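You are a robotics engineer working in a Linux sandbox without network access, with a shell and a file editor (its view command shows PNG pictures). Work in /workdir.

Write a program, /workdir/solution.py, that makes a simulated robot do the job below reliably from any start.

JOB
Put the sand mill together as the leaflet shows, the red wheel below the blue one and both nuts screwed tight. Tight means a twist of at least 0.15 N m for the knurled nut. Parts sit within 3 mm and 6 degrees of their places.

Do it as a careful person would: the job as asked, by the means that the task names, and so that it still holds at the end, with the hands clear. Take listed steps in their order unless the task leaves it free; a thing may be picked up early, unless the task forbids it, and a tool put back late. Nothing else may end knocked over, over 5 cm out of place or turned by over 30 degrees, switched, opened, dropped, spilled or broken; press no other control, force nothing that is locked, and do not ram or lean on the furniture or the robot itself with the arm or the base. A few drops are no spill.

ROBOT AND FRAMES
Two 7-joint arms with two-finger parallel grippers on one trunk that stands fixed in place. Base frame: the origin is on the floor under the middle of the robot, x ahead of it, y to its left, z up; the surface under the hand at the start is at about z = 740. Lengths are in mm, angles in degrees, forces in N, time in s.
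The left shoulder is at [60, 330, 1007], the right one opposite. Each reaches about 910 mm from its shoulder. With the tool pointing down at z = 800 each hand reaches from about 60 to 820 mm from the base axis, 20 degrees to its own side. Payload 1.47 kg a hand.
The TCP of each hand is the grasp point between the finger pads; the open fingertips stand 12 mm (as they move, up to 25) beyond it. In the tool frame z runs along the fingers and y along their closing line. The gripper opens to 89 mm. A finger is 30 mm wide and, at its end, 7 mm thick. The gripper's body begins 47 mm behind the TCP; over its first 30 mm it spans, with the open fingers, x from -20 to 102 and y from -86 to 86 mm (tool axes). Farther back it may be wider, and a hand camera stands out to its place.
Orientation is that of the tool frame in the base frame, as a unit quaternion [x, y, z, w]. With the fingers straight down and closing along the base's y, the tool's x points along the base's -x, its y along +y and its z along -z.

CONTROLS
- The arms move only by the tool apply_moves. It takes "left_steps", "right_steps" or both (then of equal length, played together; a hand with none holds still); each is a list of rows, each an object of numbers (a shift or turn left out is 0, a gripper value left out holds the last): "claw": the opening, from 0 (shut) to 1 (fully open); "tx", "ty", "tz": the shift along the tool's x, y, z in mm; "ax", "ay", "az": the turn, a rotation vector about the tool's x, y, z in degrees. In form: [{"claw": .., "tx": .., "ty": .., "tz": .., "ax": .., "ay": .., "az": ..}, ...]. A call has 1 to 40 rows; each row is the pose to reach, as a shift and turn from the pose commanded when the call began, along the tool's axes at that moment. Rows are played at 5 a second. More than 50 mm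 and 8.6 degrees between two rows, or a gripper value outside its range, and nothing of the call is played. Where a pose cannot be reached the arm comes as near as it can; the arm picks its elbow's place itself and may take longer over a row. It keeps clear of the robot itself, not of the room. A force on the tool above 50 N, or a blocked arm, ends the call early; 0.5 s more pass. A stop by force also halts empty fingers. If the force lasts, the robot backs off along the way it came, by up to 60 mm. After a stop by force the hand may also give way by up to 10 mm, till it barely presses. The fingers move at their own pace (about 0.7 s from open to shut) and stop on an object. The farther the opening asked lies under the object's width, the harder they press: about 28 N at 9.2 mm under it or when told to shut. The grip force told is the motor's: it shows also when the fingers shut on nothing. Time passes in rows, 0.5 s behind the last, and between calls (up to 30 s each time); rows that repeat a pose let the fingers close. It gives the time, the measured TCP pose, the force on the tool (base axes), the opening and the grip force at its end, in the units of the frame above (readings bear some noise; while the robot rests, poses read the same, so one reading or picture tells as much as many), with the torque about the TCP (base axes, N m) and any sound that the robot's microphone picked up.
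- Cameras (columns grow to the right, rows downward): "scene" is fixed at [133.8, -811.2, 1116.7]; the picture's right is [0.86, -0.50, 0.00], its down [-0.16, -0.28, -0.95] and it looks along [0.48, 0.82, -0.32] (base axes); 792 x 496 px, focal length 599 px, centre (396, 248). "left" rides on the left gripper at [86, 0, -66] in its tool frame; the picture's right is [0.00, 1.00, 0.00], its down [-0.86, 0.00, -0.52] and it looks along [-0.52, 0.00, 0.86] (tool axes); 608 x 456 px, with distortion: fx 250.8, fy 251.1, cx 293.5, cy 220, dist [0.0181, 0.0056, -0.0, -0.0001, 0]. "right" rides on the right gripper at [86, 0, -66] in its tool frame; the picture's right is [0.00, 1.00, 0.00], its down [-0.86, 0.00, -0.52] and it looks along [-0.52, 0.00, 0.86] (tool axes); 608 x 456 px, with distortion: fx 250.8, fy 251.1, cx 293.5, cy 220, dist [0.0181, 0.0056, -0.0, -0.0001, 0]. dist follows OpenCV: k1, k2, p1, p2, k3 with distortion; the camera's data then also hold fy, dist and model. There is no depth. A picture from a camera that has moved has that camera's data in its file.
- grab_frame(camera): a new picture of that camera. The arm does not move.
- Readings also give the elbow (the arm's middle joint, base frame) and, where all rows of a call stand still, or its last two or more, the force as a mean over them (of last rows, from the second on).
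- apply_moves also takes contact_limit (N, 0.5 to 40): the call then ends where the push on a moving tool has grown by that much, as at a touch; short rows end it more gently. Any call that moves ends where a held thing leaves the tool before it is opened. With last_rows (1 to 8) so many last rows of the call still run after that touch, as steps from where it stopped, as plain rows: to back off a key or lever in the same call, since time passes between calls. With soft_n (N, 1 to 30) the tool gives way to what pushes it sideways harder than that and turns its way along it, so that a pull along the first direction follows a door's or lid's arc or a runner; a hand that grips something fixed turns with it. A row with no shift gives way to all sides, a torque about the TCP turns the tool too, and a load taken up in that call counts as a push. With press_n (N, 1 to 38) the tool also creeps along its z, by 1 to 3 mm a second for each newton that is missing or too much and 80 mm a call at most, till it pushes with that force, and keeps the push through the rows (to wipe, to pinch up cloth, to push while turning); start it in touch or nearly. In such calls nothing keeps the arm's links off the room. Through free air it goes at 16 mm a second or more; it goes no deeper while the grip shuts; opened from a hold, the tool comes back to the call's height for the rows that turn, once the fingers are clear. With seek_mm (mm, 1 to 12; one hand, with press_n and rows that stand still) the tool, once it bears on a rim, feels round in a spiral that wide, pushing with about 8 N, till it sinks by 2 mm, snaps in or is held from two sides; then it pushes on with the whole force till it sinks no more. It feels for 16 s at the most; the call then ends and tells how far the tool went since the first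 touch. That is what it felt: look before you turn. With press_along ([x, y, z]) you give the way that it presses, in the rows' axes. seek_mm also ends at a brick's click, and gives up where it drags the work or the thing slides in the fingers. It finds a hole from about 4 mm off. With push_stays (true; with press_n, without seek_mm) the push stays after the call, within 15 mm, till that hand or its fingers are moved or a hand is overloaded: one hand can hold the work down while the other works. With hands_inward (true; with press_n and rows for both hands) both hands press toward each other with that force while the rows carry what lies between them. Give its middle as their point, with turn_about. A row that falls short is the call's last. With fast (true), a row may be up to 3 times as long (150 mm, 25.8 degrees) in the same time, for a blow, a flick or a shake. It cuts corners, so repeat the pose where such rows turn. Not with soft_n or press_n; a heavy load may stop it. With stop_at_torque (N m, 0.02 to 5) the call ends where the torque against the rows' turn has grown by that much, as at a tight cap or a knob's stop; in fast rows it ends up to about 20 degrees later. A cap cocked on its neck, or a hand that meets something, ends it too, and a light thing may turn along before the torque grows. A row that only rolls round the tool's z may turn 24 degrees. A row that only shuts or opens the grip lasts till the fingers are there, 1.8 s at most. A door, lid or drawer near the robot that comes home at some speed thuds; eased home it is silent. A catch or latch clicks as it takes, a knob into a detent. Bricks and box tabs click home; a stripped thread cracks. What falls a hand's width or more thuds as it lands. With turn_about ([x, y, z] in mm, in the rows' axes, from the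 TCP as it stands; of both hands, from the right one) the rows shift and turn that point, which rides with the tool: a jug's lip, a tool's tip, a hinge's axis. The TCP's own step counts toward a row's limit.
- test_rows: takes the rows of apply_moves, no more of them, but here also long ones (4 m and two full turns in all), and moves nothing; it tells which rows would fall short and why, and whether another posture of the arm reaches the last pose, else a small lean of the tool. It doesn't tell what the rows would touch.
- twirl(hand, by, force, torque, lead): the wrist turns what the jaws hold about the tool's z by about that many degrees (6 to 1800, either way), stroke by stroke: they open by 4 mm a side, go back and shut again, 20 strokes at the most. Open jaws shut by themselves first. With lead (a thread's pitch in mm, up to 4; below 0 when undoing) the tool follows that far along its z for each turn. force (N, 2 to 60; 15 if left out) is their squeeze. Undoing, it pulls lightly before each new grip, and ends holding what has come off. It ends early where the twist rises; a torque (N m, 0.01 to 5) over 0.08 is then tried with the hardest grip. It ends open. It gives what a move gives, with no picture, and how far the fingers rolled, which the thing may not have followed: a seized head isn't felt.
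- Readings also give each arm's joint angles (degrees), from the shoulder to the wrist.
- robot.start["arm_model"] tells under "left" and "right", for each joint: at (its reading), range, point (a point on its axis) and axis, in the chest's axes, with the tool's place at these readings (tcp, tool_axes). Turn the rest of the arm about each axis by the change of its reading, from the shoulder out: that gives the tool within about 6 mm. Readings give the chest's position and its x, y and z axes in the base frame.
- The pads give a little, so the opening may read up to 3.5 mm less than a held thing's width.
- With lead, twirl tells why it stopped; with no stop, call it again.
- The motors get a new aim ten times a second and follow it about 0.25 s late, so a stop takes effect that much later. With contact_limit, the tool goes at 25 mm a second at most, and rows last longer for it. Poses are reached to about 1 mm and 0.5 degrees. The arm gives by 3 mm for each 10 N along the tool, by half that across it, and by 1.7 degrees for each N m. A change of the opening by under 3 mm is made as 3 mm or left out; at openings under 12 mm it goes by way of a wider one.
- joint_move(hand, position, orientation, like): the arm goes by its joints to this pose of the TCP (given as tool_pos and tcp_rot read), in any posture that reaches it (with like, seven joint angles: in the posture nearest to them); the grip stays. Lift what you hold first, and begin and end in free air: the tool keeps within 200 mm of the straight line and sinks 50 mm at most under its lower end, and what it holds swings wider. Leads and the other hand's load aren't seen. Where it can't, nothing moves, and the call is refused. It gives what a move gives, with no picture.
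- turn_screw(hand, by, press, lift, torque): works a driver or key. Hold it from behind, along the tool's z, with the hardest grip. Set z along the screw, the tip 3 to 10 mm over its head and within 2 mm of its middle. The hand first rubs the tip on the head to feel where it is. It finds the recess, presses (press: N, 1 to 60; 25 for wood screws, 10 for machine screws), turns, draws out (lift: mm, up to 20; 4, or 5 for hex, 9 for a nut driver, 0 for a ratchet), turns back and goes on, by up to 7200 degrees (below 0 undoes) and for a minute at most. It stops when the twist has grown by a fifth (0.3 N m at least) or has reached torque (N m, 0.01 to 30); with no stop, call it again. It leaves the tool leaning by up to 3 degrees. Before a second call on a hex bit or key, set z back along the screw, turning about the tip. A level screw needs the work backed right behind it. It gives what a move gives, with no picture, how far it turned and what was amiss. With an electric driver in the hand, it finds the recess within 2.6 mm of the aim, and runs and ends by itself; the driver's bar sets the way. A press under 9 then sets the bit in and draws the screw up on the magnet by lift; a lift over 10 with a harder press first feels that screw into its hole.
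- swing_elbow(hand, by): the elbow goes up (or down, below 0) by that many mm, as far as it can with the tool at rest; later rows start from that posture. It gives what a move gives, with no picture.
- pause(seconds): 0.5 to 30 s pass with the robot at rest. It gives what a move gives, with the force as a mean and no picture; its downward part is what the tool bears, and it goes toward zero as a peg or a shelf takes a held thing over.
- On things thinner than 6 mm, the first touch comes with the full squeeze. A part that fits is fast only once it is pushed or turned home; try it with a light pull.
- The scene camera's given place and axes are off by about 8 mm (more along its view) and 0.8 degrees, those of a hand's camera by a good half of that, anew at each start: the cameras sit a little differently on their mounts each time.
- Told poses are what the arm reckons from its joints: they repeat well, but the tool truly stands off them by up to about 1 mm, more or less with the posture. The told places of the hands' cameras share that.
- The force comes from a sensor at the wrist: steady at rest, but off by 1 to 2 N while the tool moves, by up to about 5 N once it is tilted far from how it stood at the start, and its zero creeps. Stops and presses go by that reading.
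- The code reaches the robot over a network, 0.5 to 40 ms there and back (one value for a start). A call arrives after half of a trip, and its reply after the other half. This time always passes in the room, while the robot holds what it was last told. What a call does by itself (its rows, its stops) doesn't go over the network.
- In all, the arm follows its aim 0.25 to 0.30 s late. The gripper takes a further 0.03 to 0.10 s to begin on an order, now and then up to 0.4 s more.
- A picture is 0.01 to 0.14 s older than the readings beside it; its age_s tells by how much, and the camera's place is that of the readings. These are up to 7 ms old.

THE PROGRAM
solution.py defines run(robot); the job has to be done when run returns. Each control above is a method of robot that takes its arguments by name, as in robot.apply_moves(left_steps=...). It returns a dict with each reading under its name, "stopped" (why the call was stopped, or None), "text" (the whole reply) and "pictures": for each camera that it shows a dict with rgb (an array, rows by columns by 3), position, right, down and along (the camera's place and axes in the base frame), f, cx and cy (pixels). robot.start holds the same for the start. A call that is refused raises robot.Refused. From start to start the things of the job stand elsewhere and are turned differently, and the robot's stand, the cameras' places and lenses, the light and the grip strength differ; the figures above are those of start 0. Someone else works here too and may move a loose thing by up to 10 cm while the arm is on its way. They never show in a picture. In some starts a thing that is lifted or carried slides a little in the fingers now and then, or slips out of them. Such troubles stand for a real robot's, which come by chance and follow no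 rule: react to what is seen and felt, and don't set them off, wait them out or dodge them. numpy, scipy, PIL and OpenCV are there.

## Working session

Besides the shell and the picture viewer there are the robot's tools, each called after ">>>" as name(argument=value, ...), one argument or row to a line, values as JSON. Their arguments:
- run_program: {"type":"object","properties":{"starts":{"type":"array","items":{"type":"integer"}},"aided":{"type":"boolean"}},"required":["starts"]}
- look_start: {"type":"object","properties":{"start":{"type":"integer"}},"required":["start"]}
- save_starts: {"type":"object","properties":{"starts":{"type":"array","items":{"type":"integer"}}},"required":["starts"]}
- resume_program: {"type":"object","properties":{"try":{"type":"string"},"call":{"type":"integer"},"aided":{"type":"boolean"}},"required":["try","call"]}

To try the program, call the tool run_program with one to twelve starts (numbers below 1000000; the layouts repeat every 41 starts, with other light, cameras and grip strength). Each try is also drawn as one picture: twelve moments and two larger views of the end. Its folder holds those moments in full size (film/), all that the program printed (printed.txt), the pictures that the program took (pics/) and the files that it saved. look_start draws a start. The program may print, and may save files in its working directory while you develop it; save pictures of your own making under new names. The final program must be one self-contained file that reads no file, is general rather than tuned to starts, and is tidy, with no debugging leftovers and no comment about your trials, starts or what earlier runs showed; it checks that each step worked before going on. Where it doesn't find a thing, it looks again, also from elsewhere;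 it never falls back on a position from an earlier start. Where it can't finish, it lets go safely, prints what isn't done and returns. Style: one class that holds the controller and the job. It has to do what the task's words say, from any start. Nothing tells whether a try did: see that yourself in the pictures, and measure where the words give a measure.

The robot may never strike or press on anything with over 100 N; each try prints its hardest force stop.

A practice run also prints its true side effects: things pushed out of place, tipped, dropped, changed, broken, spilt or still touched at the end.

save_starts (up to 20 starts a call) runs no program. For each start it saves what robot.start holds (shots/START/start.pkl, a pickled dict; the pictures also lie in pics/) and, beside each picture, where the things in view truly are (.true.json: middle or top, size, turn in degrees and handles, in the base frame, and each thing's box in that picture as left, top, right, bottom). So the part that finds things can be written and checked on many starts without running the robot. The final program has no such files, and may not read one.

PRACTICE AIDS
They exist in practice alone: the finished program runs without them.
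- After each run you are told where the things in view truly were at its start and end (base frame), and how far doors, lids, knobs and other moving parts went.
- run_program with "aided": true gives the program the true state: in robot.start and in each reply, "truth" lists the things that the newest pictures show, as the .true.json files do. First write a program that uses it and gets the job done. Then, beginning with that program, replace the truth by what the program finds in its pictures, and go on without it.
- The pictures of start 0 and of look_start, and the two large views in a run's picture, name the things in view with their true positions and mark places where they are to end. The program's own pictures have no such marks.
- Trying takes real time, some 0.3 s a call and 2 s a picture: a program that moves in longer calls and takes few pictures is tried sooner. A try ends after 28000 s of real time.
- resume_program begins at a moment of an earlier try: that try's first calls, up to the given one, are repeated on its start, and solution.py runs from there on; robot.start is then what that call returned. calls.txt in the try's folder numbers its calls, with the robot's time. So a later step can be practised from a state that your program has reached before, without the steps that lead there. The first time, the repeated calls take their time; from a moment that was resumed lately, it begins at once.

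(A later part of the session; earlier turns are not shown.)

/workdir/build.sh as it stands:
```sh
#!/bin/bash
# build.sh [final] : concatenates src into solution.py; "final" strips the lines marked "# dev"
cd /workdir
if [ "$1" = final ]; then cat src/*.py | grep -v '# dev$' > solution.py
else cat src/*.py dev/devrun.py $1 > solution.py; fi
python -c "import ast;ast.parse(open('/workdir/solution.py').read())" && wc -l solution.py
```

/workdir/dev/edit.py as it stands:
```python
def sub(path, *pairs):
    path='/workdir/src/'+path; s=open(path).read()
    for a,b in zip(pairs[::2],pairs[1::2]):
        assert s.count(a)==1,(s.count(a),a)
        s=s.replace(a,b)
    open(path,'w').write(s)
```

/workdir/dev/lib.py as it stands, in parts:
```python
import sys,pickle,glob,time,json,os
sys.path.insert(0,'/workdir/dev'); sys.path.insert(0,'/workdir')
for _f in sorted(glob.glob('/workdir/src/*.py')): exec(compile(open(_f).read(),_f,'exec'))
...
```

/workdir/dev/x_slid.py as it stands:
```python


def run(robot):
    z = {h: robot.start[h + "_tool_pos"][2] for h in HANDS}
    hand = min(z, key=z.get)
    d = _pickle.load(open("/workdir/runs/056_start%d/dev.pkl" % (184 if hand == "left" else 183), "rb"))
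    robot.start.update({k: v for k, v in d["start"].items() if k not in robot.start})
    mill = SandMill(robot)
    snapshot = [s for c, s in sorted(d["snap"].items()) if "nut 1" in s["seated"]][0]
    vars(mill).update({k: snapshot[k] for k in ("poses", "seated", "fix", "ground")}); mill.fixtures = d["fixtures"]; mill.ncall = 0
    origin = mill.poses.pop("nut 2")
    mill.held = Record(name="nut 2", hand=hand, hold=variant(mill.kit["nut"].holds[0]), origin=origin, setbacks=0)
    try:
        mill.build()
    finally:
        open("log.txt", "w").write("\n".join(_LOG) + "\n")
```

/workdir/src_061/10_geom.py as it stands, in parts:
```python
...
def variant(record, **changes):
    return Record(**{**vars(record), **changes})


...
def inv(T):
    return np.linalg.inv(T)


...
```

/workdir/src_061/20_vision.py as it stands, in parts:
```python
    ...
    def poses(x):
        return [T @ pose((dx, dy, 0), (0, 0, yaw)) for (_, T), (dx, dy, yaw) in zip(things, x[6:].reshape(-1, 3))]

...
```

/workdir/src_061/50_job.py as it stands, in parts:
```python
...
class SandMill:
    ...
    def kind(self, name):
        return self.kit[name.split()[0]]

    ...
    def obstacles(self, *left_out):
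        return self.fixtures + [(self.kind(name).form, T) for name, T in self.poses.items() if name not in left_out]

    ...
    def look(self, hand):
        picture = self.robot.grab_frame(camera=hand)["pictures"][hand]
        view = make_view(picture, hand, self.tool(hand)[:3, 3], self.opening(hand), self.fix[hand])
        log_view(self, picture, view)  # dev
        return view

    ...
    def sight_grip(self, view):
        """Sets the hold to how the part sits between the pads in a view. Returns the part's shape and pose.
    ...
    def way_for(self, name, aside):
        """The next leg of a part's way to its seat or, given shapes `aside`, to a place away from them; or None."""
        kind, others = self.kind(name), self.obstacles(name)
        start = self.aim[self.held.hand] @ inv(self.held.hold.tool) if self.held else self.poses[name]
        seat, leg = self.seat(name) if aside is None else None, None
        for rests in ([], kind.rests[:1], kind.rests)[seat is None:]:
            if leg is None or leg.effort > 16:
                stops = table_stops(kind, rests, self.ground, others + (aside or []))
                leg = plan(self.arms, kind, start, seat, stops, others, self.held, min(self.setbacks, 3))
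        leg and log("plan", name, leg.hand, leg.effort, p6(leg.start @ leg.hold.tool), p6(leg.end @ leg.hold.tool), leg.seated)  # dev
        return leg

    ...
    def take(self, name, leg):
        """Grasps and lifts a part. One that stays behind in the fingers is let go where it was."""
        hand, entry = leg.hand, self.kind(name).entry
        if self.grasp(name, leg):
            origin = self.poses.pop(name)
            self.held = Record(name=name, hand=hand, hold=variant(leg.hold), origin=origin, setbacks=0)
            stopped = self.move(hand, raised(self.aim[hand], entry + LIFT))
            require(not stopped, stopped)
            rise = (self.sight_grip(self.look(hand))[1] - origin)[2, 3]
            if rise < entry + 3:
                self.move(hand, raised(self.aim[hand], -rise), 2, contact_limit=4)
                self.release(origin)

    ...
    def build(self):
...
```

```bash
cd /workdir && awk '/plan nut 2/{c++} c>=1' runs/062_start198/log.txt | grep -v -E "guess|review" | head -24 | cut -c1-230; cat src/40_plans.py
```

```text
plan nut 2 right 6.78 [ 733.58 -204.75  766.08  -57.84 -170.41   -0.03] [524.56  65.5  963.87 115.41 138.13  -0.  ] True
  #263 626.6s cpu62 apply_moves r n2  pos[540.0, -17.9, 997.8] q[28, 19, 5, 88, -1, 73, 73] F[-0.1, 1.0, -0.2] M[-0.15, -0.02, -0.01] w34.4/0.1  miss[-0.7   0.16  0.1 ][-0.  0. -0.]
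  #264 631.4s cpu62 joint_move r n0  pos[664.3, -217.7, 971.2] q[8, 29, 3, 77, -1, 74, -131] F[-0.2, 0.7, 0.1] M[-0.1, -0.03, 0.01] w34.4/0.0  miss[-0.49 -0.13  0.12][ 0.22 -0.    0.05]
  #265 632.6s cpu62 joint_move r n0  pos[733.9, -204.7, 821.6] q[9, 53, 3, 61, -3, 66, -131] F[0.3, 1.1, 0.0] M[-0.16, 0.02, 0.01] w34.4/0.0  miss[0.28 0.08 0.52][0.26 0.11 0.05]
  #266 look right v75 view-aim [0.28 0.08 0.52] [0.19 0.09 0.13]
   follow 1.0 1.0 [-0.49 -0.21 -0.  ]
  sight [-0.49 -0.21 -0.  ] [0.   0.01 2.24] 1.0
  collar 1.0228364 31.61
  #267 633.5s cpu62 apply_moves r n1  pos[733.7, -205.1, 821.3] q[8, 53, 4, 62, -3, 65, -133] F[-0.3, 0.4, 0.1] M[-0.07, -0.04, 0.0] w34.4/0.1  miss[ 0.56 -0.11  0.22][ 0.11  0.03 -0.27]
  #268 637.8s cpu62 apply_moves r n19 {'contact_limit': 6} pos[733.0, -205.0, 765.7] q[8, 57, 4, 64, -4, 59, -132] F[-0.5, 0.8, 0.1] M[-0.12, -0.08, 0.01] w34.4/0.1  miss[-0.1  -0.04 -0.38][ 0.22 -0.   -0.27]
  #269 639.0s cpu62 apply_moves r n2  pos[733.0, -205.0, 765.6] q[8, 57, 4, 64, -4, 59, -132] F[-0.3, 0.8, 0.0] M[-0.11, -0.06, 0.01] w25.2/24.3  miss[-0.1  -0.04 -0.48][ 0.22 -0.   -0.27]
  #270 640.4s cpu62 apply_moves r n4  pos[733.1, -205.1, 801.7] q[9, 54, 2, 63, -2, 63, -133] F[-0.1, 0.9, -0.3] M[-0.13, -0.04, 0.0] w25.2/24.1  miss[ 0.   -0.14 -0.38][ 0.22 -0.   -0.27]
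  #271 look right v76 view-aim [ 0.   -0.14 -0.38] [ 0.19  0.04 -0.13]
   follow 1.0 1.0 [ 1.01 -0.72  0.13]
   follow 1.0 1.0 [ 0.08 -0.02  1.32]
  grip [-0.05  0.03 -1.32 -0.   -0.05  0.  ]
SETBACK no hand could bring the nut 2 to its place
  #272 649.1s cpu70 pause l n0 {'seconds': 0.5} pos[300.1, 499.7, 1090.3] q[-36, -36, 0, 128, 0, 87, 94] F[0.0, 0.0, -0.1] M[0.0, 0.0, 0.0] w47.2/0.1 
  #273 654.9s cpu70 joint_move r n0  pos[469.9, -380.6, 1129.7] q[-7, -11, 0, 102, 0, 89, 123] F[-0.2, 0.8, -0.4] M[-0.12, -0.04, 0.0] w25.2/23.8  miss[-0.1 -0.6 -0.3][-0.05  0.1   0.16]
  #274 656.7s cpu70 joint_move l n0  pos[400.6, 399.6, 1070.3] q[-13, -25, 1, 124, 0, 81, 148] F[0.1, -0.1, -0.1] M[0.01, 0.01, 0.0] w47.2/0.1  miss[ 0.6 -0.4  0.3][ 0.04  0.23 -0.15]
  #275 look left v77 view-aim [ 0.6 -0.4  0.3] [ 0.07  0.11 -0.11]
  #276 658.6s cpu70 joint_move l n0  pos[540.2, 399.8, 1069.7] q[-7, 1, -1, 99, 0, 80, 102] F[0.0, -0.1, -0.1] M[0.02, 0.0, 0.0] w47.2/0.0  miss[ 0.2 -0.2 -0.3][0.07 0.09 0.11]
  #277 look left v78 view-aim [ 0.2 -0.2 -0.3] [0.12 0.01 0.18]
  #278 660.5s cpu70 joint_move l n0  pos[620.4, 218.9, 1070.0] q[11, 20, 0, 74, 0, 86, 151] F[-0.1, -0.2, -0.1] M[0.02, -0.01, 0.0] w47.2/0.0  miss[ 0.4 -1.1  0. ][ 0.19  0.18 -0.13]
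# ---------------------------------------------------------------- plans

LIFT = 25.0  # how far a part is lifted, beyond its entry, before it is carried


def standoff(hold, seated):
    """The step from a hold back to where the fingers are clear of the part: before it's taken, or once seated."""
    return pose((0, 0, -max(hold.depth, 35 if seated else 55)))


def spiral(radius):
    """Level shifts that wind outward to this radius and come back to the middle."""
    shares = np.linspace(0, 1, 36) ** 0.7
    ways = np.c_[np.cos(19 * shares), np.sin(19 * shares), 0 * shares]
    return np.r_[radius * shares[:, None] * ways, np.zeros((3, 3))]


def tipped(seat, shift, tilt):
    """The tub's pose over its seat, shifted toward one corner along both sides, and with that corner lowest."""
    corner = pose((27, 27, 0))
    return nudged(seat, np.r_[shift, shift, 0, tilt * unit(np.array([-1, 1, 0]))], seat @ corner)


def aimed(point, away, leans):
    """Poses of a tool that points at a point from so far away, from above and leaning from all sides."""
    return np.array([pose(point) @ turn @ rot_y(lean) @ pose((0, 0, away)) @ DOWN
                     for lean in leans for turn in spun(range(0, 360, 20))])


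def escape(points, others, ground):
    """The level shift that takes these points best away from the other things, and not beyond the outline `ground`."""
    def worth(shift):
        inside = cv2.pointPolygonTest(ground, tuple((points.mean(0) + shift)[:2]), True)
        return sum(clearance(points + share * shift, others, 30.0).min() for share in (0.2, 0.5, 1)) + min(inside, 40)

    return max(np.pad(circle(45), ((0, 0), (0, 1))), key=worth)


def toil(arm, tools, opening, obstacles):
    """How hard each of these poses of the tool is for the arm: infinite if it is out of reach or doesn't keep clear."""
    q, strain = inverse(arm, tools)
    gaps = room(arm, q, gripper(opening), obstacles)
    cramp = 0.3 * norm(np.maximum(1 - gaps / 6, 0)) + 0.2 * np.maximum(1 - gaps[:, PADS:].min(1) / 25, 0)
    return np.where(gaps.min(1) > 0.7, strain / 2 + cramp, np.inf)


def hidden(tools, points, others):
    """For poses of the tool, whether one of the things stands between its camera and a point that goes with each."""
    sight = np.linspace(points, (tools @ MOUNT)[..., :3, 3], 12)[2:]
    return (clearance(sight.reshape(-1, 3), others) < 6).reshape(sight.shape[:-1]).any(0)


def effort(arm, kind, T, holds, others, seated):
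    """For each hold on a part at T: how hard it is for the arm (infinite if it can't be), and the easiest twin."""
    twins = T @ kind.twins
    tools = twins[:, None] @ np.array([hold.tool for hold in holds])
    clear = tools @ np.array([standoff(hold, seated) for hold in holds])
    tilt = angle_between(tools[..., :3, 2], -UP)
    steepest = 4 if seated and kind.screwed else 72
    cost = np.where(tilt < steepest, (tilt / 35) ** 2 + [hold.cost for hold in holds], np.inf)
    if not seated:
        cost += 3 * hidden(clear, (tools @ (0, 0, 15, 1))[..., :3], others)
    for width, wide in {(hold.width, hold.open) for hold in holds}:
        for poses, opening, obstacles in ((tools, width, others), (tools, wide, others + [(kind.form, T)]),
                                          (clear, wide, others),
                                          (shifted(tools, (kind.entry + LIFT) * UP), width, others)):
            live = np.isfinite(cost) & [hold.width == width for hold in holds]
            if live.any():
                cost[live] += toil(arm, poses[live], opening, obstacles)
    return cost.min(0), twins[cost.argmin(0)]


def plan(arms, kind, start, seat, stops, others, held, whim):
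    """The first leg of a part's easiest way from pose `start` to its seat, if need be by way of stops on the table.

    With no seat, any stop is the goal. `whim` lets chance choose among ways that are nearly as easy.
    Returns the whole way's effort, the hand and the hold, the part's poses (as twins) at the leg's two ends and
    whether the leg ends in the seat; None if there is no way.
    """
    holds = kind.holds + ([held.hold] if held else [])
    poses = [start] + stops + ([] if seat is None else [seat])
    tables = [[effort(arms[hand], kind, T, holds, others, T is seat) for hand in HANDS] for T in poses]
    cost = np.array([[table[0] for table in row] for row in tables])
    cost += whim * np.random.random(cost.shape)
    if held:
        cost[:, :, -1] += np.where(np.arange(2) == HANDS.index(held.hand), 0, np.inf)
        cost[0, :, :-1], cost[0, HANDS.index(held.hand), -1] = np.inf, 0
    legs = (cost[:, None] + cost).reshape(len(poses), len(poses), -1) + 4
    if held:
        legs[1:, 1:, len(holds) - 1::len(holds)] = np.inf
    goals = range(1, len(poses)) if seat is None else [len(poses) - 1]
    total, before, _ = dijkstra(legs.min(2), indices=goals, return_predecessors=True, min_only=True)
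    if np.isinf(total[0]):
        return None
    end = before[0]
    side, k = divmod(legs[0, end].argmin(), len(holds))
    return Record(effort=total[0], hand=HANDS[side], hold=holds[k],
                  start=tables[0][side][1][k], end=tables[end][side][1][k], seated=poses[end] is seat)


def table_grid(ground):
    """Points on the table, of which only the part within the outline `ground` is known."""
    grid = np.array([(x, y, TABLE) for x in np.arange(300, 800, 10.0) for y in np.arange(-400, 400, 10.0)])
    return grid, np.array([cv2.pointPolygonTest(ground, tuple(point[:2]), True) for point in grid])


def table_stops(kind, rests, ground, others):
    """Poses in which a part could be set down, on a few free places that both hands reach."""
    grid, inside = table_grid(ground)
    gaps = np.minimum(clearance(grid + 4 * UP, others, 110.0), clearance(grid + 45 * UP, others, 110.0))
    worth = np.where(inside > 0, gaps - 0.15 * norm((grid - (470, 0, TABLE)) * (1, 1.5, 0)), -np.inf)
    stops = []
    for _ in range(3):
        place = grid[worth.argmax()]
        worth[norm(grid - place) < 90] = -np.inf
        for rest in rests:
            step = 360 if kind.round and abs(rest[2, 2]) > 0.99 else 40 if kind.period == 360 else 30
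            stops += [shifted(turn @ rest, place) for turn in spun(range(0, kind.period, step))]
    return [T for T in stops if clearance(put(T, kind.form.cloud), others).min() > 12]


def strain_at(arms, kit, bases):
    """For each pose of the base, how strained the arms would be over the seats that leave them least choice."""
    def strain(name, hands, twin=EYE):
        kind = kit[name.split()[0]]
        tools = raised(bases @ STEPS[name][0] @ twin, kind.entry + LIFT + 10) @ kind.holds[0].tool
        return np.min([inverse(arms[hand], tools @ turn)[1] for hand in hands for turn in spun((0, 180))], 0)

    return np.max([strain("side 1", ["left"]), strain("side 2", ["left"]), strain("red wheel", HANDS, rot_z(190)),
                   strain("nut 1", HANDS), strain("nut 2", HANDS)], 0)


def brushes(base, B, shift, things, margin=6.0):
    """Whether a shift takes the base within that margin of the things, and nearer to them than it stands."""
    points = put(B, [(x, y, z) for x, y in thinned(base.form.edges[:, :2], 12) for z in (-19, -3)])
    gaps = [clearance(points + step, things).min() for step in np.linspace(0, shift, int(norm(shift) / 25) + 2)]
    return min(gaps) < min(gaps[0] - 1, margin)


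def workplace(arms, kit, B, ground, fixtures, loose):
    """The shortest shift of the base that brings all seats in reach, with fewest loose parts in its way; or None."""
    grid, inside = table_grid(ground)
    shifts = (grid - B[:3, 3]) * (1, 1, 0)
    shifts = shifts[(norm(shifts) < 200) & (inside > 20)]
    strain = strain_at(arms, kit, shifted(np.tile(B, (len(shifts), 1, 1)), shifts))
    cost = norm(shifts) + 60 * strain
    shift, least = None, np.inf
    for k in np.argsort(cost):
        if cost[k] >= least:
            break
        if not brushes(kit["base"], B, shifts[k], fixtures, 8.0):
            total = cost[k] + 40 * sum(brushes(kit["base"], B, shifts[k], [thing]) for thing in loose)
            if total < least:
                shift, least = shifts[k], total
    return shift


def route(arm, start, q_start, goal, balls, obstacles, margin, scattered):
    """Poses that lead clear of everything to the goal: the shortest way by the joints over poses in free air, or None.

    So many `scattered` poses are tried round each end, too.
    """
    nodes = [start, goal]
    for end in (start, goal):
        inward = unit((arm.points[0] - end[:3, 3]) * (1, 1, 0))
        nodes += [shifted(end, up * UP + back * inward) for up in (40, 90, 150, 220, 300) for back in (0, 70, 170)]
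        nodes += [backed(end, by) for by in (60, 130)]
        nodes += [nudged(end, x, pose(end[:3, 3]))
                  for x in np.random.normal((0, 0, 50, 0, 0, 0), (70, 70, 50, 10, 10, 15), (scattered, 6))]
    nodes += [pose((x, arm.side * y, 1150), (0, 0, yaw)) @ DOWN
              for x, y in ((350, 430), (400, 100)) for yaw in (-90, 90, 180)]
    nodes = np.array(nodes)
    q, strain = inverse(arm, nodes)
    if np.isinf(strain[1]):
        return None
    q[0], strain[0] = q_start, 0
    usable = np.isfinite(strain) & ((room(arm, q, balls, obstacles).min(1) > 2) | (np.arange(len(q)) < 2))
    nodes, q = nodes[usable], q[usable]

    def free(q):
        """The tool's places, and its clearance from the things and its height over the table."""
        T = forward(arm, q)[0]
        lowest = (placed(balls, T)[..., 2] - balls[:, 3]).min(1)
        return T[:, :3, 3], np.c_[room(arm, q, balls, obstacles).min(1), lowest - TABLE]

    ends, spare = free(q[:2])
    lengths = np.abs(q[:, None] - q) @ (1, 1, 1, 1, 0.6, 0.6, 0.3) + 6
    clear = set()
    while True:
        total, before = dijkstra(lengths, indices=1, return_predecessors=True)
        if np.isinf(total[0]):
            return None
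        path = [0]
        while path[-1] != 1:
            path.append(before[path[-1]])
        for a, b in (leg for leg in zip(path, path[1:]) if leg not in clear):
            places, gaps = free(sweep(arm, q[a], q[b]))
            need = np.minimum((spare - 2 + 0.3 * norm(places[:, None] - ends)[..., None]).min(1), (margin, 75))
            if (norm(places - np.linspace(places[0], places[-1], len(places))).max() > 150
                    or places[:, 2].min() < places[[0, -1], 2].min() - 35 or (gaps < need).any()):
                lengths[a, b] = lengths[b, a] = np.inf
                break
            clear.add((a, b))
        else:
            return list(nodes[path[1:]])
```

```bash
cd /workdir && cat src/15_arm.py; cat dev/slips.py
```

```text
# ---------------------------------------------------------------- the arms

FULLY_OPEN = 88.8
PADS = 30  # so many of the gripper's balls are its pads
DOWN = rot_y(180)
MOUNT = pose((86.4, 0, -66.2)) @ rot_y(-31.14) @ rot_z(90)  # a hand's camera in its tool frame


def make_arm(start, hand):
    model = start["arm_model"][hand]
    chest = frame(start["chest position"], start["chest axes"])
    points, axes = put(chest, model["point"]), unit(np.array(model["axis"]) @ chest[:3, :3].T)
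    twists = np.zeros((7, 4, 4))
    twists[:, :3, :3] = np.cross(np.eye(3), axes[:, None])
    twists[:, :3, 3] = np.cross(points, axes)
    arm = Record(at=np.array(model["at"]), limits=np.array(model["range"]).T, points=points, axes=axes, twists=twists,
                 tool=chest @ frame(model["tcp"], model["tool_axes"]), side=np.sign(points[0, 1]))
    joints = forward(arm, np.outer(np.arange(180.0), np.arange(7) == 3))[1]
    arm.span = norm(joints[:, 4] - points[0]).max()
    return arm


def forward(arm, q):
    """For rows of joint angles: the tool's poses, and a point and the direction of each joint's axis."""
    angles = np.radians(q - arm.at)[..., None, None]
    T, points, axes = np.broadcast_to(EYE, (len(q), 4, 4)), [], []
    for k, twist in enumerate(arm.twists):
        axes.append(T[:, :3, :3] @ arm.axes[k])
        points.append(T[:, :3, :3] @ arm.points[k] + T[:, :3, 3])
        T = T @ (EYE + np.sin(angles[:, k]) * twist + (1 - np.cos(angles[:, k])) * (twist @ twist))
    return T @ arm.tool, np.stack(points, 1), np.stack(axes, 1)


def posture(arm, goals, swivel):
    """Joint angles for tool poses, the third one at `swivel`, and how strained each is (infinite if out of reach)."""
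    place, way = goals[:, :3, 3], goals[:, :3, 2]
    out = place - 220 * way - arm.points[0]
    q = np.tile([0.0, 20, 0, 100, 0, 70, 0], (len(goals), 1))
    q[:, 0] = np.degrees(np.arctan2(out[:, 1], out[:, 0])) * arm.axes[0, 2]
    q[:, 2] = swivel
    free = [0, 1, 3, 4, 5]
    live = np.flatnonzero(norm(out) < arm.span + 110)
    for _ in range(30):
        T, points, axes = forward(arm, q[live])
        miss = np.c_[(place[live] - T[:, :3, 3]) / 300, way[live] - T[:, :3, 2]]
        slopes = np.concatenate([np.cross(axes, T[:, None, :3, 3] - points) / 300,
                                 np.cross(axes, T[:, None, :3, 2])], 2)[:, free]
        step = np.linalg.solve(slopes @ slopes.transpose(0, 2, 1) + 1e-3 * np.eye(5), slopes @ miss[..., None])[..., 0]
        size = np.abs(step).max(1, initial=1e-9)
        q[live[:, None], free] += np.degrees(step) * np.minimum(1, 0.4 / size)[:, None]
        q[live] = np.clip(q[live], arm.limits[0] + 4, arm.limits[1] - 4)
        live = live[size > 3e-4]
    T, points, axes = forward(arm, q)
    q[:, 6] = np.degrees(np.arctan2(np.sum(np.cross(T[:, :3, 0], goals[:, :3, 0]) * axes[:, 6], 1),
                                    np.sum(T[:, :3, 0] * goals[:, :3, 0], 1)))
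    slack = arm.span - norm(points[:, 4] - arm.points[0])
    reached = (norm(place - T[:, :3, 3]) + 300 * norm(way - T[:, :3, 2]) < 1) & (slack > 8) & (np.abs(q[:, 6]) < 171)
    strain = sum(np.maximum(excess, 0) ** 2 for excess in (
        1 - slack / 45, (q[:, 0] - 58) / 12, (np.abs(q[:, 6]) - 145) / 25,
        (np.abs(q[:, 4]) - 60) / 60, (25 - q[:, 5]) / 15, (35 - q[:, 3]) / 20))
    return q, np.where(reached & (q[:, 0] < 74) & (q[:, 5] > 8), strain, np.inf)


def inverse(arm, goals):
    """The arm's postures for tool poses: the elbow upright, or swung aside where that spares the wrist its stop."""
    q, strain = posture(arm, goals, 0)
    tight = np.flatnonzero(np.abs(q[:, 6]) > 162)
    for swivel in (-45, 45) if len(tight) else ():
        other, load = posture(arm, goals[tight], swivel)
        better = load + 0.3 < strain[tight]
        q[tight[better]], strain[tight[better]] = other[better], load[better] + 0.3
    return q, strain


def fingertip(opening):
    """How far beyond the TCP the fingertips stand."""
    return np.sqrt(55 ** 2 - (opening / 2 - 8.9) ** 2) - 30


def beads(xs, line, radius, spacing):
    """Balls (x, y, z, radius) along a line of points (y, z), once for each x."""
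    line = np.array(line, float)
    points = np.vstack([np.linspace(a, b, int(np.ceil(norm(b - a) / spacing)) + 1) for a, b in zip(line, line[1:])])
    return np.array([(x, y, z, radius) for x in xs for y, z in points])


@lru_cache
def gripper(opening):
    """Balls that cover the gripper with its camera and wrist, in the tool frame; the pads come first."""
    y, tip = opening / 2, fingertip(opening)
    knuckle = np.array([y + 26, tip - 61])
    link = knuckle - (35, -91)
    bulge = knuckle - 0.17 * link + 0.28 * link[::-1] * (1, -1)
    finger = [beads(np.linspace(-11.5, 11.5, 5), [(y + 3.5, tip - 3.5), (y + 3.5, tip - 14)], 3.5, 5.5),
              beads(np.linspace(-9.5, 9.5, 4), [(y + 6, tip - 20), (y + 6, tip - 33)], 6, 7),
              beads((-8, 0, 8), [(y + 10, tip - 45), (20, -76)], 8, 11),
              beads((-6, 6), [(y + 10, tip - 45), knuckle, bulge, (35, -91)], 10, 12)]
    both = [np.vstack([balls, balls * (1, -1, 1, 1)]) for balls in finger]
    body = [beads((-9, 5, 19), [(-36, -60), (36, -60)], 14, 15), beads((-6, 12), [(-30, -80), (30, -80)], 22, 20),
            beads((0,), [(-18, -105), (18, -105), (18, -135), (-18, -135)], 36, 20),
            beads((-38,), [(0, -96), (0, -110)], 21, 14), beads((0,), [(0, -160), (0, -260)], 46, 25),
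            [(93, 0, -77, 22), (72, 0, -97, 14), (52, 0, -112, 14)]]
    return np.vstack(both + body)


@lru_cache
def fingers():
    """The ends of the open fingers as a hand's camera sees them, in the tool frame."""
    profile = np.array([(44.4, -29), (44.4, 10.5), (46, 10.85), (52.1, 10.85), (52.1, -6), (53.2, -6), (53.2, -29)])
    form = shape(*(solid([profile * (side, 1)], (-14, 15), rot_z(90) @ rot_x(90)) for side in (-1, 1)))
    form.edges = form.edges[form.edges[:, 2] > -21]
    return Record(colours=("black",), form=form)


def placed(balls, poses):
    """The middles of balls of a frame, at each of that frame's poses."""
    return balls[:, :3] @ poses[:, :3, :3].transpose(0, 2, 1) + poses[:, None, :3, 3]


def line(a, b, reach=30.0, swing=7.0):
    """Poses from a (left out) to b, evenly and no farther apart than that."""
    turn = turn_of(inv(a) @ b)
    count = int(max(norm(b[:3, 3] - a[:3, 3]) / reach, norm(turn) / swing)) + 1
    shares = np.arange(1, count + 1) / count
    return np.array([shifted(a @ pose(turn=share * turn), share * (b - a)[:3, 3]) for share in shares])


def sweep(arm, a, b):
    """Joint angles on the even way from a to b, at which the tool stands some 15 mm apart."""
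    corners = placed(np.array([(0, 0, 180), (100, 0, -70)]), forward(arm, np.linspace(a, b, 9))[0])
    return np.linspace(a, b, int(8 * norm(np.diff(corners, axis=0)).max() / 15) + 2)


def room(arm, q, balls, obstacles):
    """For rows of joint angles, how far each ball of the tool and the forearm stays from obstacles and table."""
    T, joints, _ = forward(arm, q)
    forearm = joints[:, 4, None] + np.linspace(0, 0.6, 5)[:, None] * (joints[:, 3, None] - joints[:, 4, None])
    middles = np.concatenate([placed(balls, T), forearm], 1)
    gaps = clearance(middles.reshape(-1, 3), obstacles, 80.0).reshape(middles.shape[:2])
    return np.minimum(gaps, middles[..., 2] - TABLE) - np.r_[balls[:, 3], np.full(5, 55)]
import glob, re, sys
import numpy as np
for f in sorted(glob.glob('/workdir/runs/0*_start*/log.txt')):
    run = f.split('/')[-2]
    if int(run[:3]) not in (20, 21, 22, 23, 24, 33, 34, 35, 36, 44, 51) and int(run[:3]) < 52:
        continue
    L = open(f).read().splitlines()
    for i, l in enumerate(L):
        if l.startswith('SETBACK') and 'slipped' in l:
            calls = [x for x in L[:i] if re.match(r'\s+#\d+ [\d.]+s', x)]
            last = calls[-1]
            k = max(j for j, x in enumerate(calls) if re.search(r'w[\d.]+/[0-5]\.', x) and j < len(calls) - 1 and x.split()[4] == last.split()[4])
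            grip = calls[k + 1]
            P = lambda s: np.array(eval(re.search(r'pos(\[[^\]]*\])', s).group(1)))
            t = lambda s: float(s.split()[1][:-1])
            name = l.split('the ')[1].split(' has')[0]
            found = [x for x in L[i:] if x.startswith(('found ' + name, 'close ' + name))][:1]
            pos = re.findall(r'-?\d+\.\d*', found[0].split('[')[1])[:2] if found and '[' in found[0] else None
            moved = None if pos is None else round(float(np.linalg.norm(np.array(pos, float) - P(last)[:2])))
            print(f"{run:13s} {name:10s} {last.split()[3]:11s} calls {len(calls) - k - 2:2d} dt {t(last) - t(grip):5.1f} from grip {np.round(P(last) - P(grip))} at {np.round(P(last))} found {pos} {moved} {found and found[0].split()[-1]}")
```

```bash
cd /workdir/dev && cat > /tmp/e4.py <<'EOF'
import sys; sys.path.insert(0,'/workdir/dev')
from edit import sub
sub('50_job.py',
'''        kind, others = self.kind(name), self.obstacles(name)
        start = self.aim[self.held.hand] @ inv(self.held.hold.tool) if self.held else self.poses[name]
''',
'''        kind, others, held = self.kind(name), self.obstacles(name), self.held
        start = self.aim[held.hand] @ inv(held.hold.tool) if held else self.poses[name]
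        if held and (inv(held.taken.tool) @ held.hold.tool)[2, 3] > 0:  # crept up in the pads, it can drop by as much
            held = variant(held, hold=held.taken)
''',
'''others, self.held, min(self.setbacks, 3))
''','''others, held, min(self.setbacks, 3))
''',
'''hold=variant(leg.hold), origin=origin''','''taken=leg.hold, hold=variant(leg.hold), origin=origin''')
EOF
python /tmp/e4.py; sed -i 's/Record(name="nut 2", hand=hand, /Record(name="nut 2", hand=hand, taken=mill.kit["nut"].holds[0], /' x_slid.py; awk 'length>120 && !/# dev$/' ../src/*.py; python slips.py | cut -c1-170; cat x_drop.py | head -50
```

```text
021_start36   blue wheel apply_moves calls  1 dt   1.7 from grip [-0. -1. 66.] at [419. -15. 867.] found ['487.03', '44.52'] 90 0.87
021_start5    tub        joint_move  calls 185 dt 419.7 from grip [ 95. -66. 289.] at [ 486. -222. 1064.] found ['474.86', '-494.'] 273 0.77
021_start7    side 2     joint_move  calls 430 dt 999.8 from grip [-330.  226.  177.] at [ 380.  490. 1102.] found None None []
022_start3    nut 1      joint_move  calls  2 dt   4.8 from grip [-18. -10.  51.] at [771.  16. 822.] found ['786.51', '23.37'] 17 1.0
023_start6    red wheel  joint_move  calls  2 dt   6.4 from grip [  13. -213.  166.] at [570. 182. 969.] found ['552.15', '108.09'] 76 0.43
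023_start7    side 2     joint_move  calls  2 dt   3.1 from grip [-1. -8. 50.] at [711. 257. 958.] found None None 0.0
024_start11   bridge     joint_move  calls  2 dt   3.0 from grip [-47.  49. 266.] at [ 473. -111. 1041.] found ['418.91', '-104.91'] 54 0.88
024_start12   tub        apply_moves calls  1 dt   1.3 from grip [ 0.  0. 30.] at [ 712. -254.  804.] found None None []
024_start12   bridge     apply_moves calls  1 dt   1.3 from grip [ 0. -0. 44.] at [ 621. -167.  821.] found None None []
024_start12   sieve      apply_moves calls  0 dt   0.0 from grip [0. 0. 0.] at [ 468. -172.  804.] found None None []
033_start5    nut 1      joint_move  calls  2 dt   4.5 from grip [140. 256. 215.] at [463.  18. 982.] found ['570.8', '-1.36'] 110 0.83
034_start129  side 1     joint_move  calls  2 dt   3.6 from grip [-25. -51.  58.] at [687. 194. 964.] found ['684.48', '163.86'] 30 0.83
034_start129  blue wheel apply_moves calls  1 dt   1.4 from grip [ 0. -0. 58.] at [490. 192. 861.] found ['512.54', '187.06'] 24 0.89
034_start129  nut 1      joint_move  calls  3 dt   5.6 from grip [ -1.  -0. 126.] at [787.  85. 896.] found ['751.11', '69.36'] 39 1.0
035_start125  blue wheel joint_move  calls  2 dt   5.0 from grip [  0.  -0. 223.] at [ 552.  103. 1026.] found None None 0.0
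035_start143  nut 1      joint_move  calls  3 dt   7.2 from grip [-134.  -24.  179.] at [597. -49. 950.] found ['547.48', '-12.86'] 62 0.81
036_start153  sieve      apply_moves calls  1 dt   1.2 from grip [-1. -0. 34.] at [ 380. -249.  808.] found None None []
036_start155  blue wheel apply_moves calls  1 dt   1.6 from grip [-0.  0. 54.] at [584. 466. 857.] found ['703.97', '475.72'] 120 0.73
044_start164  nut 2      joint_move  calls  3 dt   8.2 from grip [-331.  -25.  155.] at [429. -45. 925.] found ['503.41', '-43.27'] 75 0.9
051_start173  tub        joint_move  calls  0 dt   0.0 from grip [0. 0. 0.] at [665. 117. 804.] found None None []
051_start173  sieve      joint_move  calls  2 dt   3.6 from grip [36. 79. 92.] at [ 522. -174.  865.] found ['481.69', '-214.13'] 57 0.84
051_start175  red wheel  joint_move  calls  2 dt   9.3 from grip [  45. -200.  114.] at [466. 196. 917.] found None None 0.0
051_start176  red wheel  apply_moves calls  1 dt   1.2 from grip [ 0.  0. 47.] at [689. 128. 850.] found ['657.12', '126.97'] 32 0.79
051_start176  nut 2      joint_move  calls  3 dt   4.6 from grip [-78. 288. 204.] at [567. -76. 971.] found ['696.55', '-152.89'] 151 0.85
051_start176  nut 2      joint_move  calls  3 dt  13.7 from grip [ 3. 79. 73.] at [702. -91. 838.] found ['652.15', '-37.42'] 73 1.0
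056_start184  nut 2      joint_move  calls  3 dt   7.0 from grip [-129.  -17.  186.] at [601. -41. 957.] found ['365.7', '-556.46'] 567 0.38
061_start183  sieve      joint_move  calls  3 dt   6.6 from grip [ -5. 185. 260.] at [ 619.  -96. 1034.] found ['649.82', '-116.64'] 37 0.88
062_start193  red wheel  apply_moves calls  0 dt   0.0 from grip [0. 0. 0.] at [439. 340. 861.] found None None []
062_start194  sieve      joint_move  calls  2 dt   3.8 from grip [108. 127. 180.] at [ 488. -123.  954.] found ['473.62', '-74.06'] 51 0.64
062_start195  nut 2      joint_move  calls  3 dt   7.7 from grip [-383.  197.   65.] at [360.  69. 834.] found ['383.37', '-657.5'] 727 0.42
062_start198  bridge     joint_move  calls  3 dt   5.8 from grip [-11.  80. 201.] at [ 612. -138.  979.] found ['650.6', '-116.69'] 44 0.92
062_start198  bridge     joint_move  calls  2 dt   3.1 from grip [-35.  27. 231.] at [ 615.  -86. 1000.] found ['617.35', '-91.42'] 6 0.88
062_start203  side 1     joint_move  calls  2 dt   3.4 from grip [-25. -25.  70.] at [688. 119. 979.] found ['690.98', '100.62'] 19 0.86
062_start203  nut 2      apply_moves calls  4 dt   9.8 from grip [-235.  152.   13.] at [ 450. -200.  782.] found ['450.4', '-198.09'] 2 1.0
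DROP=("nut 1","nut 2","funnel","sieve")
def dev_main(m):
    """lets go of each part once in mid-carry"""
    rng=np.random.default_rng(int(abs(m.state["left_tool_pos"][0]*10))+7); done=set(); mount=m.mount
    def dropping(leg):
        name,hand,hold=m.held.name,m.held.hand,m.held.hold
        if name in DROP and name not in done:
            done.add(name)
            a,b=m.aim[hand],raised(leg.end@hold.tool,m.kind(name).entry+LIFT); f=rng.uniform(0.15,0.75)
            q=np.array(m.state[hand+"_joint angles"])*(1-f)+f*inverse(m.arms[hand],b[None])[0][0]
            T=forward(m.arms[hand],q[None])[0][0]
            balls=np.vstack([gripper(m.opening(hand)),np.c_[put(inv(hold.tool),m.kind(name).form.cloud),np.ones(len(m.kind(name).form.cloud))]])
            while (clearance(put(T,balls[:,:3]),m.obstacles(),80.)-balls[:,3]).min()<20: T=raised(T,15)
            try: m.travel(hand,T)
            except RuntimeError: pass
            print("DROP",name,np.round(m.aim[hand][:3,3]),end=" ")
            log("DROP",name)
            m.jaws(hand,hold.width+4); m.jaws(hand,hold.width-11)
        mount(leg)
    m.mount=dropping
    import builtins
    globals()["print"]=lambda *a,**k: builtins.print(*[str(x).replace("has slipped out of the fingers","fell") for x in a],**k)
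    m.build()
```

```bash
cd /workdir && cat > dev/x_198.py <<'EOF'
RESUME = ("062_start198", 271)
def dev_main(m):
    m.held.taken = variant(m.held.hold)
    m.sight_grip(m.look(m.held.hand))
    m.build()
EOF
./build.sh dev/x_198.py
```

```text
1933 solution.py
```

>>> resume_program(
  try="062_start198",
  call=271,
)

```text
start 198: the program ran to its end; ended at 928 s after 79 calls; force stops 0; side effects: none; picture: runs/063_start198/film.png
truly, at the start (base frame, mm): mill base middle [563.0, 32.0, 751.0], turned 100.0 degrees; catch tub middle [742.0, -50.0, 755.0], turned 118.0 degrees; mill side middle [692.0, 265.0, 847.0], turned -90.0 degrees; mill side middle [692.0, 195.0, 847.0], turned -90.0 degrees; paddle wheel middle [695.0, 353.0, 768.0], turned -43.0 degrees; paddle wheel middle [802.0, 282.0, 768.0], turned -85.0 degrees; mill bridge middle [623.0, -218.0, 763.0], turned -85.0 degrees; mill funnel middle [654.0, -401.0, 759.0], turned 79.0 degrees; mill sieve middle [485.0, -401.0, 750.0], turned -106.0 degrees; knurled nut middle [733.0, -204.0, 746.0], turned -112.0 degrees; knurled nut middle [451.0, -143.0, 746.0], turned 27.0 degrees
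truly, at the end (base frame, mm): mill base middle [567.0, 32.0, 751.0], turned 100.0 degrees; catch tub middle [578.0, 33.0, 772.0], turned -170.0 degrees; mill side middle [560.0, 72.0, 847.0], turned 100.0 degrees; mill side middle [575.0, -9.0, 847.0], turned 100.0 degrees; paddle wheel middle [596.0, 37.0, 824.0], turned 101.0 degrees; paddle wheel middle [555.0, 29.0, 884.0], turned 101.0 degrees; mill bridge middle [550.0, 29.0, 932.0], turned -80.0 degrees; mill funnel middle [565.0, 32.0, 954.0], turned -163.0 degrees; mill sieve middle [565.0, 31.0, 986.0], turned -80.0 degrees; knurled nut middle [524.0, 66.0, 943.0], turned -166.0 degrees; knurled nut middle [539.0, -15.0, 943.0], turned -177.0 degrees
The sand mill is built, and both nuts are tight.
t 927.7 cpu 13 pics 19
```

```bash
cd /workdir && sed -n 1,60p runs/063_start198/log.txt | grep -E "grip|short|twirl|turns|plan|off|lag" | cut -c1-170 | head -24; grep -E "^plan|SETBACK|^found|^rough|^close|shove" runs/062_start203/log.txt | cut -c1-170 | sed -n 9,50p; grep -B12 -m1 "SETBACK" runs/062_start201/log.txt | cut -c1-200
```

```text
  grip [-0.05 -0.   -1.35  0.   -0.05  0.  ]
plan nut 2 right 5.09 [ 733.14 -205.    803.43  -76.44 -162.96   -0.  ] [524.56  65.5  963.87 115.41 138.13  -0.  ] True
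  grip [-0.11  0.06  0.04 -0.   -0.   -0.  ]
  off [ -0.47   1.66 -18.16] [-0.05 -0.19  0.5 ]
  grip [ 0.02  0.16  0.05 -0.01  0.   -0.  ]
  off [-0.47  0.23 -0.1 ] [-0.04 -0.18 -0.13]
  lag [-0.73  0.27]
  lag [ 0.27 -0.43]
  lag [ 0.47 -0.43]
  lag [-0.63  0.27]
  lag [ 0.47 -0.43]
  lag [-0.73  0.07]
  grip [ 0.01  0.06  0.24 -0.01 -0.04 -0.  ]
  short [0.13 0.89 6.06]
  short [ 0.23 -0.21 -0.34]
  #290 730.1s cpu3 twirl r n0 {'by': 1800, 'lead': 1.0, 'force': 15, 'torque': 0.08} pos[523.2, 66.4, 965.4] q[51, 29, -14, 78, 6, 74, 166] F[0.1, 0.8, 0.0] M[-0.12, 0.0,
  #291 791.2s cpu3 twirl r n0 {'by': 1800, 'lead': 1.0, 'force': 15, 'torque': 0.08} pos[523.0, 65.4, 963.4] q[48, 28, -10, 80, 4, 73, 158] F[-0.3, 1.1, -0.2] M[-0.17, -0
  #292 815.4s cpu3 twirl r n0 {'by': 1800, 'lead': 1.0, 'force': 15, 'torque': 0.08} pos[523.5, 65.8, 963.4] q[36, 29, 6, 79, -4, 73, 56] F[0.1, 1.2, 0.0] M[-0.19, 0.0, 0
  #293 827.5s cpu3 twirl r n0 {'by': 1800, 'lead': 1.0, 'force': 15, 'torque': 0.24} pos[523.3, 66.6, 963.2] q[38, 28, 4, 79, -2, 73, 73] F[-0.2, 1.1, -0.2] M[-0.16, -0.0
  turns (5.958333333333333, 0.005555555555555556) ('the twist at the wrist rose to the torque asked for', 'the twist at the wrist rose to the torque asked for')
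plan funnel right 7.74 [ 686.27 -402.8   780.67  178.44   -4.94  -14.61] [ 568.96   23.49  990.87  -66.1  -105.13  -38.16] True
found nut 1 [ 521.49 -439.7   740.      0.      0.     -0.2 ] 1.0
found nut 2 [ 684.33 -352.42  740.      0.      0.      3.15] 0.96
plan tub right 5.4 [ 470.77 -152.6   774.21  119.39 -124.47   10.44] [ 609.57    9.99  791.29  123.4  -120.78   10.8 ] True
plan tub right 4.72 [ 470.79 -152.97  804.11  119.36 -124.62   10.32] [ 609.47    9.17  791.45  123.42 -120.74   10.9 ] True
plan side 1 left 5.56 [ 712.    144.69  907.99  122.19 -121.92   10.69] [ 563.69   42.67  908.07 -179.2    -1.86  -15.68] True
plan side 1 left 4.7 [ 712.76  144.32  948.01  122.17 -122.12   10.63] [ 563.63   42.69  908.2  -179.25   -1.97  -15.78] True
SETBACK the side 1 has slipped out of the fingers
found side 1 [690.98 100.62 773.36  62.59  84.52 -67.17] 0.86
shove side 1 right [ 31.82 -31.82   0.  ] [ 709.61   26.86  814.91 -171.3   -30.2   -30.2 ]
SETBACK no hand could bring the side 1 to its place
found side 1 [705.1   91.21 761.03  58.59  82.17 -74.4 ] 0.9
shove side 1 right [ 22.5  -38.97   0.  ] [721.2   15.08 806.39 177.27  -0.    31.26]
SETBACK no hand could bring the side 1 to its place
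found side 1 [730.83  71.84 756.62  64.45  77.64 -79.9 ] 0.93
shove side 1 right [ 22.5  -38.97   0.  ] [ 736.64   -3.94  801.47 -171.3   -30.2   -30.2 ]
SETBACK no hand could bring the side 1 to its place
found side 1 [749.9   52.72 746.    74.21  65.97 -74.21] 0.88
plan side 1 right 13.33 [ 755.02  -83.22  765.54 -103.15  116.03   27.64] [ 543.91   42.42  896.5  -155.38   -1.55  -89.71] True
plan side 1 right 10.38 [ 755.24  -83.2   805.46 -103.42  115.85   27.54] [ 543.     42.39  896.36 -155.45   -1.7   -89.72] True
plan side 2 left 5.41 [ 713.52  214.67  905.71 -127.16  127.31   -0.12] [ 646.58   44.73  905.76 -179.99   -1.86   -0.  ] True
plan side 2 left 4.65 [ 712.65  214.39  945.71 -127.07  127.24   -0.01] [646.67  44.81 905.68 179.96   1.74   0.08] True
plan red wheel right 5.58 [453.48 -19.01 802.11  47.23 173.61   0.36] [ 606.61  -13.35  858.59 -123.53  120.66   10.81] True
SETBACK the red wheel isn't where it was
found red wheel [494.34  43.32 767.8  -63.49  72.57  62.7 ] 0.86
plan red wheel right 6.35 [487.95  44.25 802.24  12.2  168.96  -1.13] [ 606.07  -12.99  858.59 -123.28  120.89   10.79] True
plan red wheel right 5.77 [490.14  43.99 848.69  12.9  173.91  -0.68] [ 605.99  -13.14  858.78 -123.28  120.89   10.81] True
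plan red wheel right 5.81 [ 606.    -17.34  886.01 -119.76 -122.46  -11.79] [ 606.16  -19.3   861.73 -117.33 -120.19  -16.08] True
plan blue wheel left 5.89 [ 620.69  292.    803.16 -177.61   28.17   -0.34] [ 604.91   35.75  919.13 -128.72  125.83   -0.  ] True
plan blue wheel left 5.28 [ 620.53  291.57  874.16 -177.56   28.13   -0.36] [ 604.99   35.09  919.16  128.71 -125.77    0.11] True
plan bridge right 5.54 [ 623.21 -311.07  777.74  126.72 -119.71   11.94] [ 605.44   40.1   949.13 -177.03   -2.05  -31.21] True
plan bridge right 4.75 [ 622.6  -310.9   823.4   126.47 -119.66   11.7 ] [ 604.5    40.12  949.3  -176.96   -2.33  -31.  ] True
plan nut 1 right 6.73 [ 521.95 -440.26  766.13 -139.36  113.81    0.13] [563.03  58.59 963.95 179.99   2.13  -0.  ] True
plan nut 1 right 5.09 [ 522.05 -439.8   802.13 -132.19 -122.14   -0.04] [563.22  58.68 964.    -2.13 179.95   0.01] True
plan nut 2 right 12.46 [ 684.32 -352.56  768.45 -179.07   -3.57  -15.55] [429.59   0.24 769.09 170.76 -45.76  14.94] False
plan nut 2 right 11.44 [ 684.38 -352.2   804.44  109.44 -132.68    9.43] [ 449.88 -199.92  769.09  137.64 -105.61   12.04] False
SETBACK the nut 2 has slipped out of the fingers
found nut 2 [ 450.4  -198.09  740.     -0.      0.      1.35] 1.0
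plan nut 2 left 7.09 [ 450.4  -198.09  766.87  156.94  -88.15   -0.  ] [646.16  60.52 963.95 179.99   2.19  -0.  ] True
plan nut 2 left 5.37 [ 450.63 -198.71  802.86  157.63  -86.9     0.  ] [ 646.46   60.57  963.98 -179.98   -2.19    0.02] True
plan funnel right 4.9 [ 513.24 -340.66  808.65  -96.79  141.88    8.5 ] [ 605.66   25.27  991.12 -106.29  135.09    9.3 ] True
plan funnel right 4.45 [ 512.96 -341.16  847.6  -115.99  127.62   10.1 ] [ 605.66   25.27  991.12 -106.29  135.09    9.3 ] True
plan sieve right 4.99 [ 573.87 -144.95  773.25  -98.85  140.44    8.49] [ 606.3    25.89 1009.56   -2.96  169.98    0.26] True
  #41 97.3s cpu27 apply_moves r n2  pos[299.3, -499.8, 1090.2] q[-35, -36, 0, 128, 0, 87, 95] F[0.1, 0.1, 0.0] M[-0.01, 0.03, 0.0] w62.8/0.0  miss[-0.7  0.2  0.2][0.1  0.05 0.05]
  #42 99.1s cpu27 joint_move l n0  pos[479.2, 120.2, 1011.2] q[16, 6, 2, 102, 17, 82, -126] F[-0.1, -0.5, 0.1] M[0.11, -0.04, -0.02] w88.7/0.1  miss[-0.27  0.51  0.53][-0.23 -0.22  0.09]
  #43 104.1s cpu27 joint_move l n0  pos[300.2, 500.2, 1090.0] q[-36, -36, 1, 128, 0, 87, 94] F[-0.4, -0.8, 0.0] M[0.11, -0.07, 0.0] w88.7/0.0  miss[0.2 0.2 0. ][ 0.26  0.01 -0.16]
  #44 106.5s cpu27 joint_move r n0  pos[766.7, -302.7, 828.8] q[4, 50, 0, 68, -7, 54, 41] F[0.0, 0.0, 0.5] M[0.01, 0.03, 0.0] w62.8/0.1  miss[0.55 0.78 0.43][ 0.12 -0.11 -0.1 ]
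  #45 look right v16 view-aim [0.55 0.78 0.43] [ 0.22 -0.04 -0.01]
   follow 0.89 0.89 [ 0.41 -0.1   0.  ]
  sight [ 0.41 -0.1   0.  ] [ 0.1   0.08 -0.27] 0.89
  #46 107.4s cpu27 apply_moves r n1  pos[766.6, -303.9, 828.0] q[4, 50, 0, 68, -7, 54, 41] F[0.3, 0.2, 0.1] M[-0.04, 0.06, -0.01] w62.8/0.1  miss[-0.12 -0.21 -0.39][ 0.02 -0.18  0.31]
  #47 111.7s cpu27 apply_moves r n19 {'contact_limit': 6} pos[774.2, -309.5, 774.5] q[4, 57, 0, 66, -7, 50, 41] F[0.2, 0.1, 0.3] M[-0.02, 0.05, 0.0] w62.8/0.0  miss[-0.37 -0.57  0.29][ 0.02 -0.2   0.1
  #48 113.0s cpu27 apply_moves r n2  pos[774.1, -309.4, 774.4] q[4, 57, -1, 66, -7, 50, 42] F[0.2, 0.2, 0.1] M[-0.03, 0.05, -0.01] w42.8/0.1  miss[-0.47 -0.47  0.19][-0.02 -0.07 -0.32]
  #49 114.4s cpu27 apply_moves r n2  pos[774.1, -309.4, 774.5] q[4, 57, -1, 66, -7, 50, 42] F[0.2, 0.1, 0.1] M[-0.02, 0.04, 0.0] w62.8/0.0  miss[-0.47 -0.47  0.29][ 0.06 -0.22 -0.3 ]
  #50 115.6s cpu27 apply_moves r n3  pos[769.7, -305.6, 808.8] q[4, 52, -1, 67, -7, 53, 42] F[0.1, 0.3, 0.2] M[-0.05, 0.03, -0.01] w62.8/0.1  miss[ 0.12 -0.    0.11][ 0.06 -0.22 -0.3 ]
SETBACK the tub isn't between the pads
```

```bash
cd /workdir && ./build.sh final && grep -n "log\b\|# dev\|log(" solution.py; awk 'length>120' solution.py | wc -l; wc -l solution.py; rm -rf src_064; cp -r src src_064; python3 -c "import ast;ast.parse(open('solution.py').read())"; ls runs | tail -5
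```

```text
1844 solution.py
0
1844 solution.py
062_start201
062_start202
062_start203
062_start204
063_start198
```

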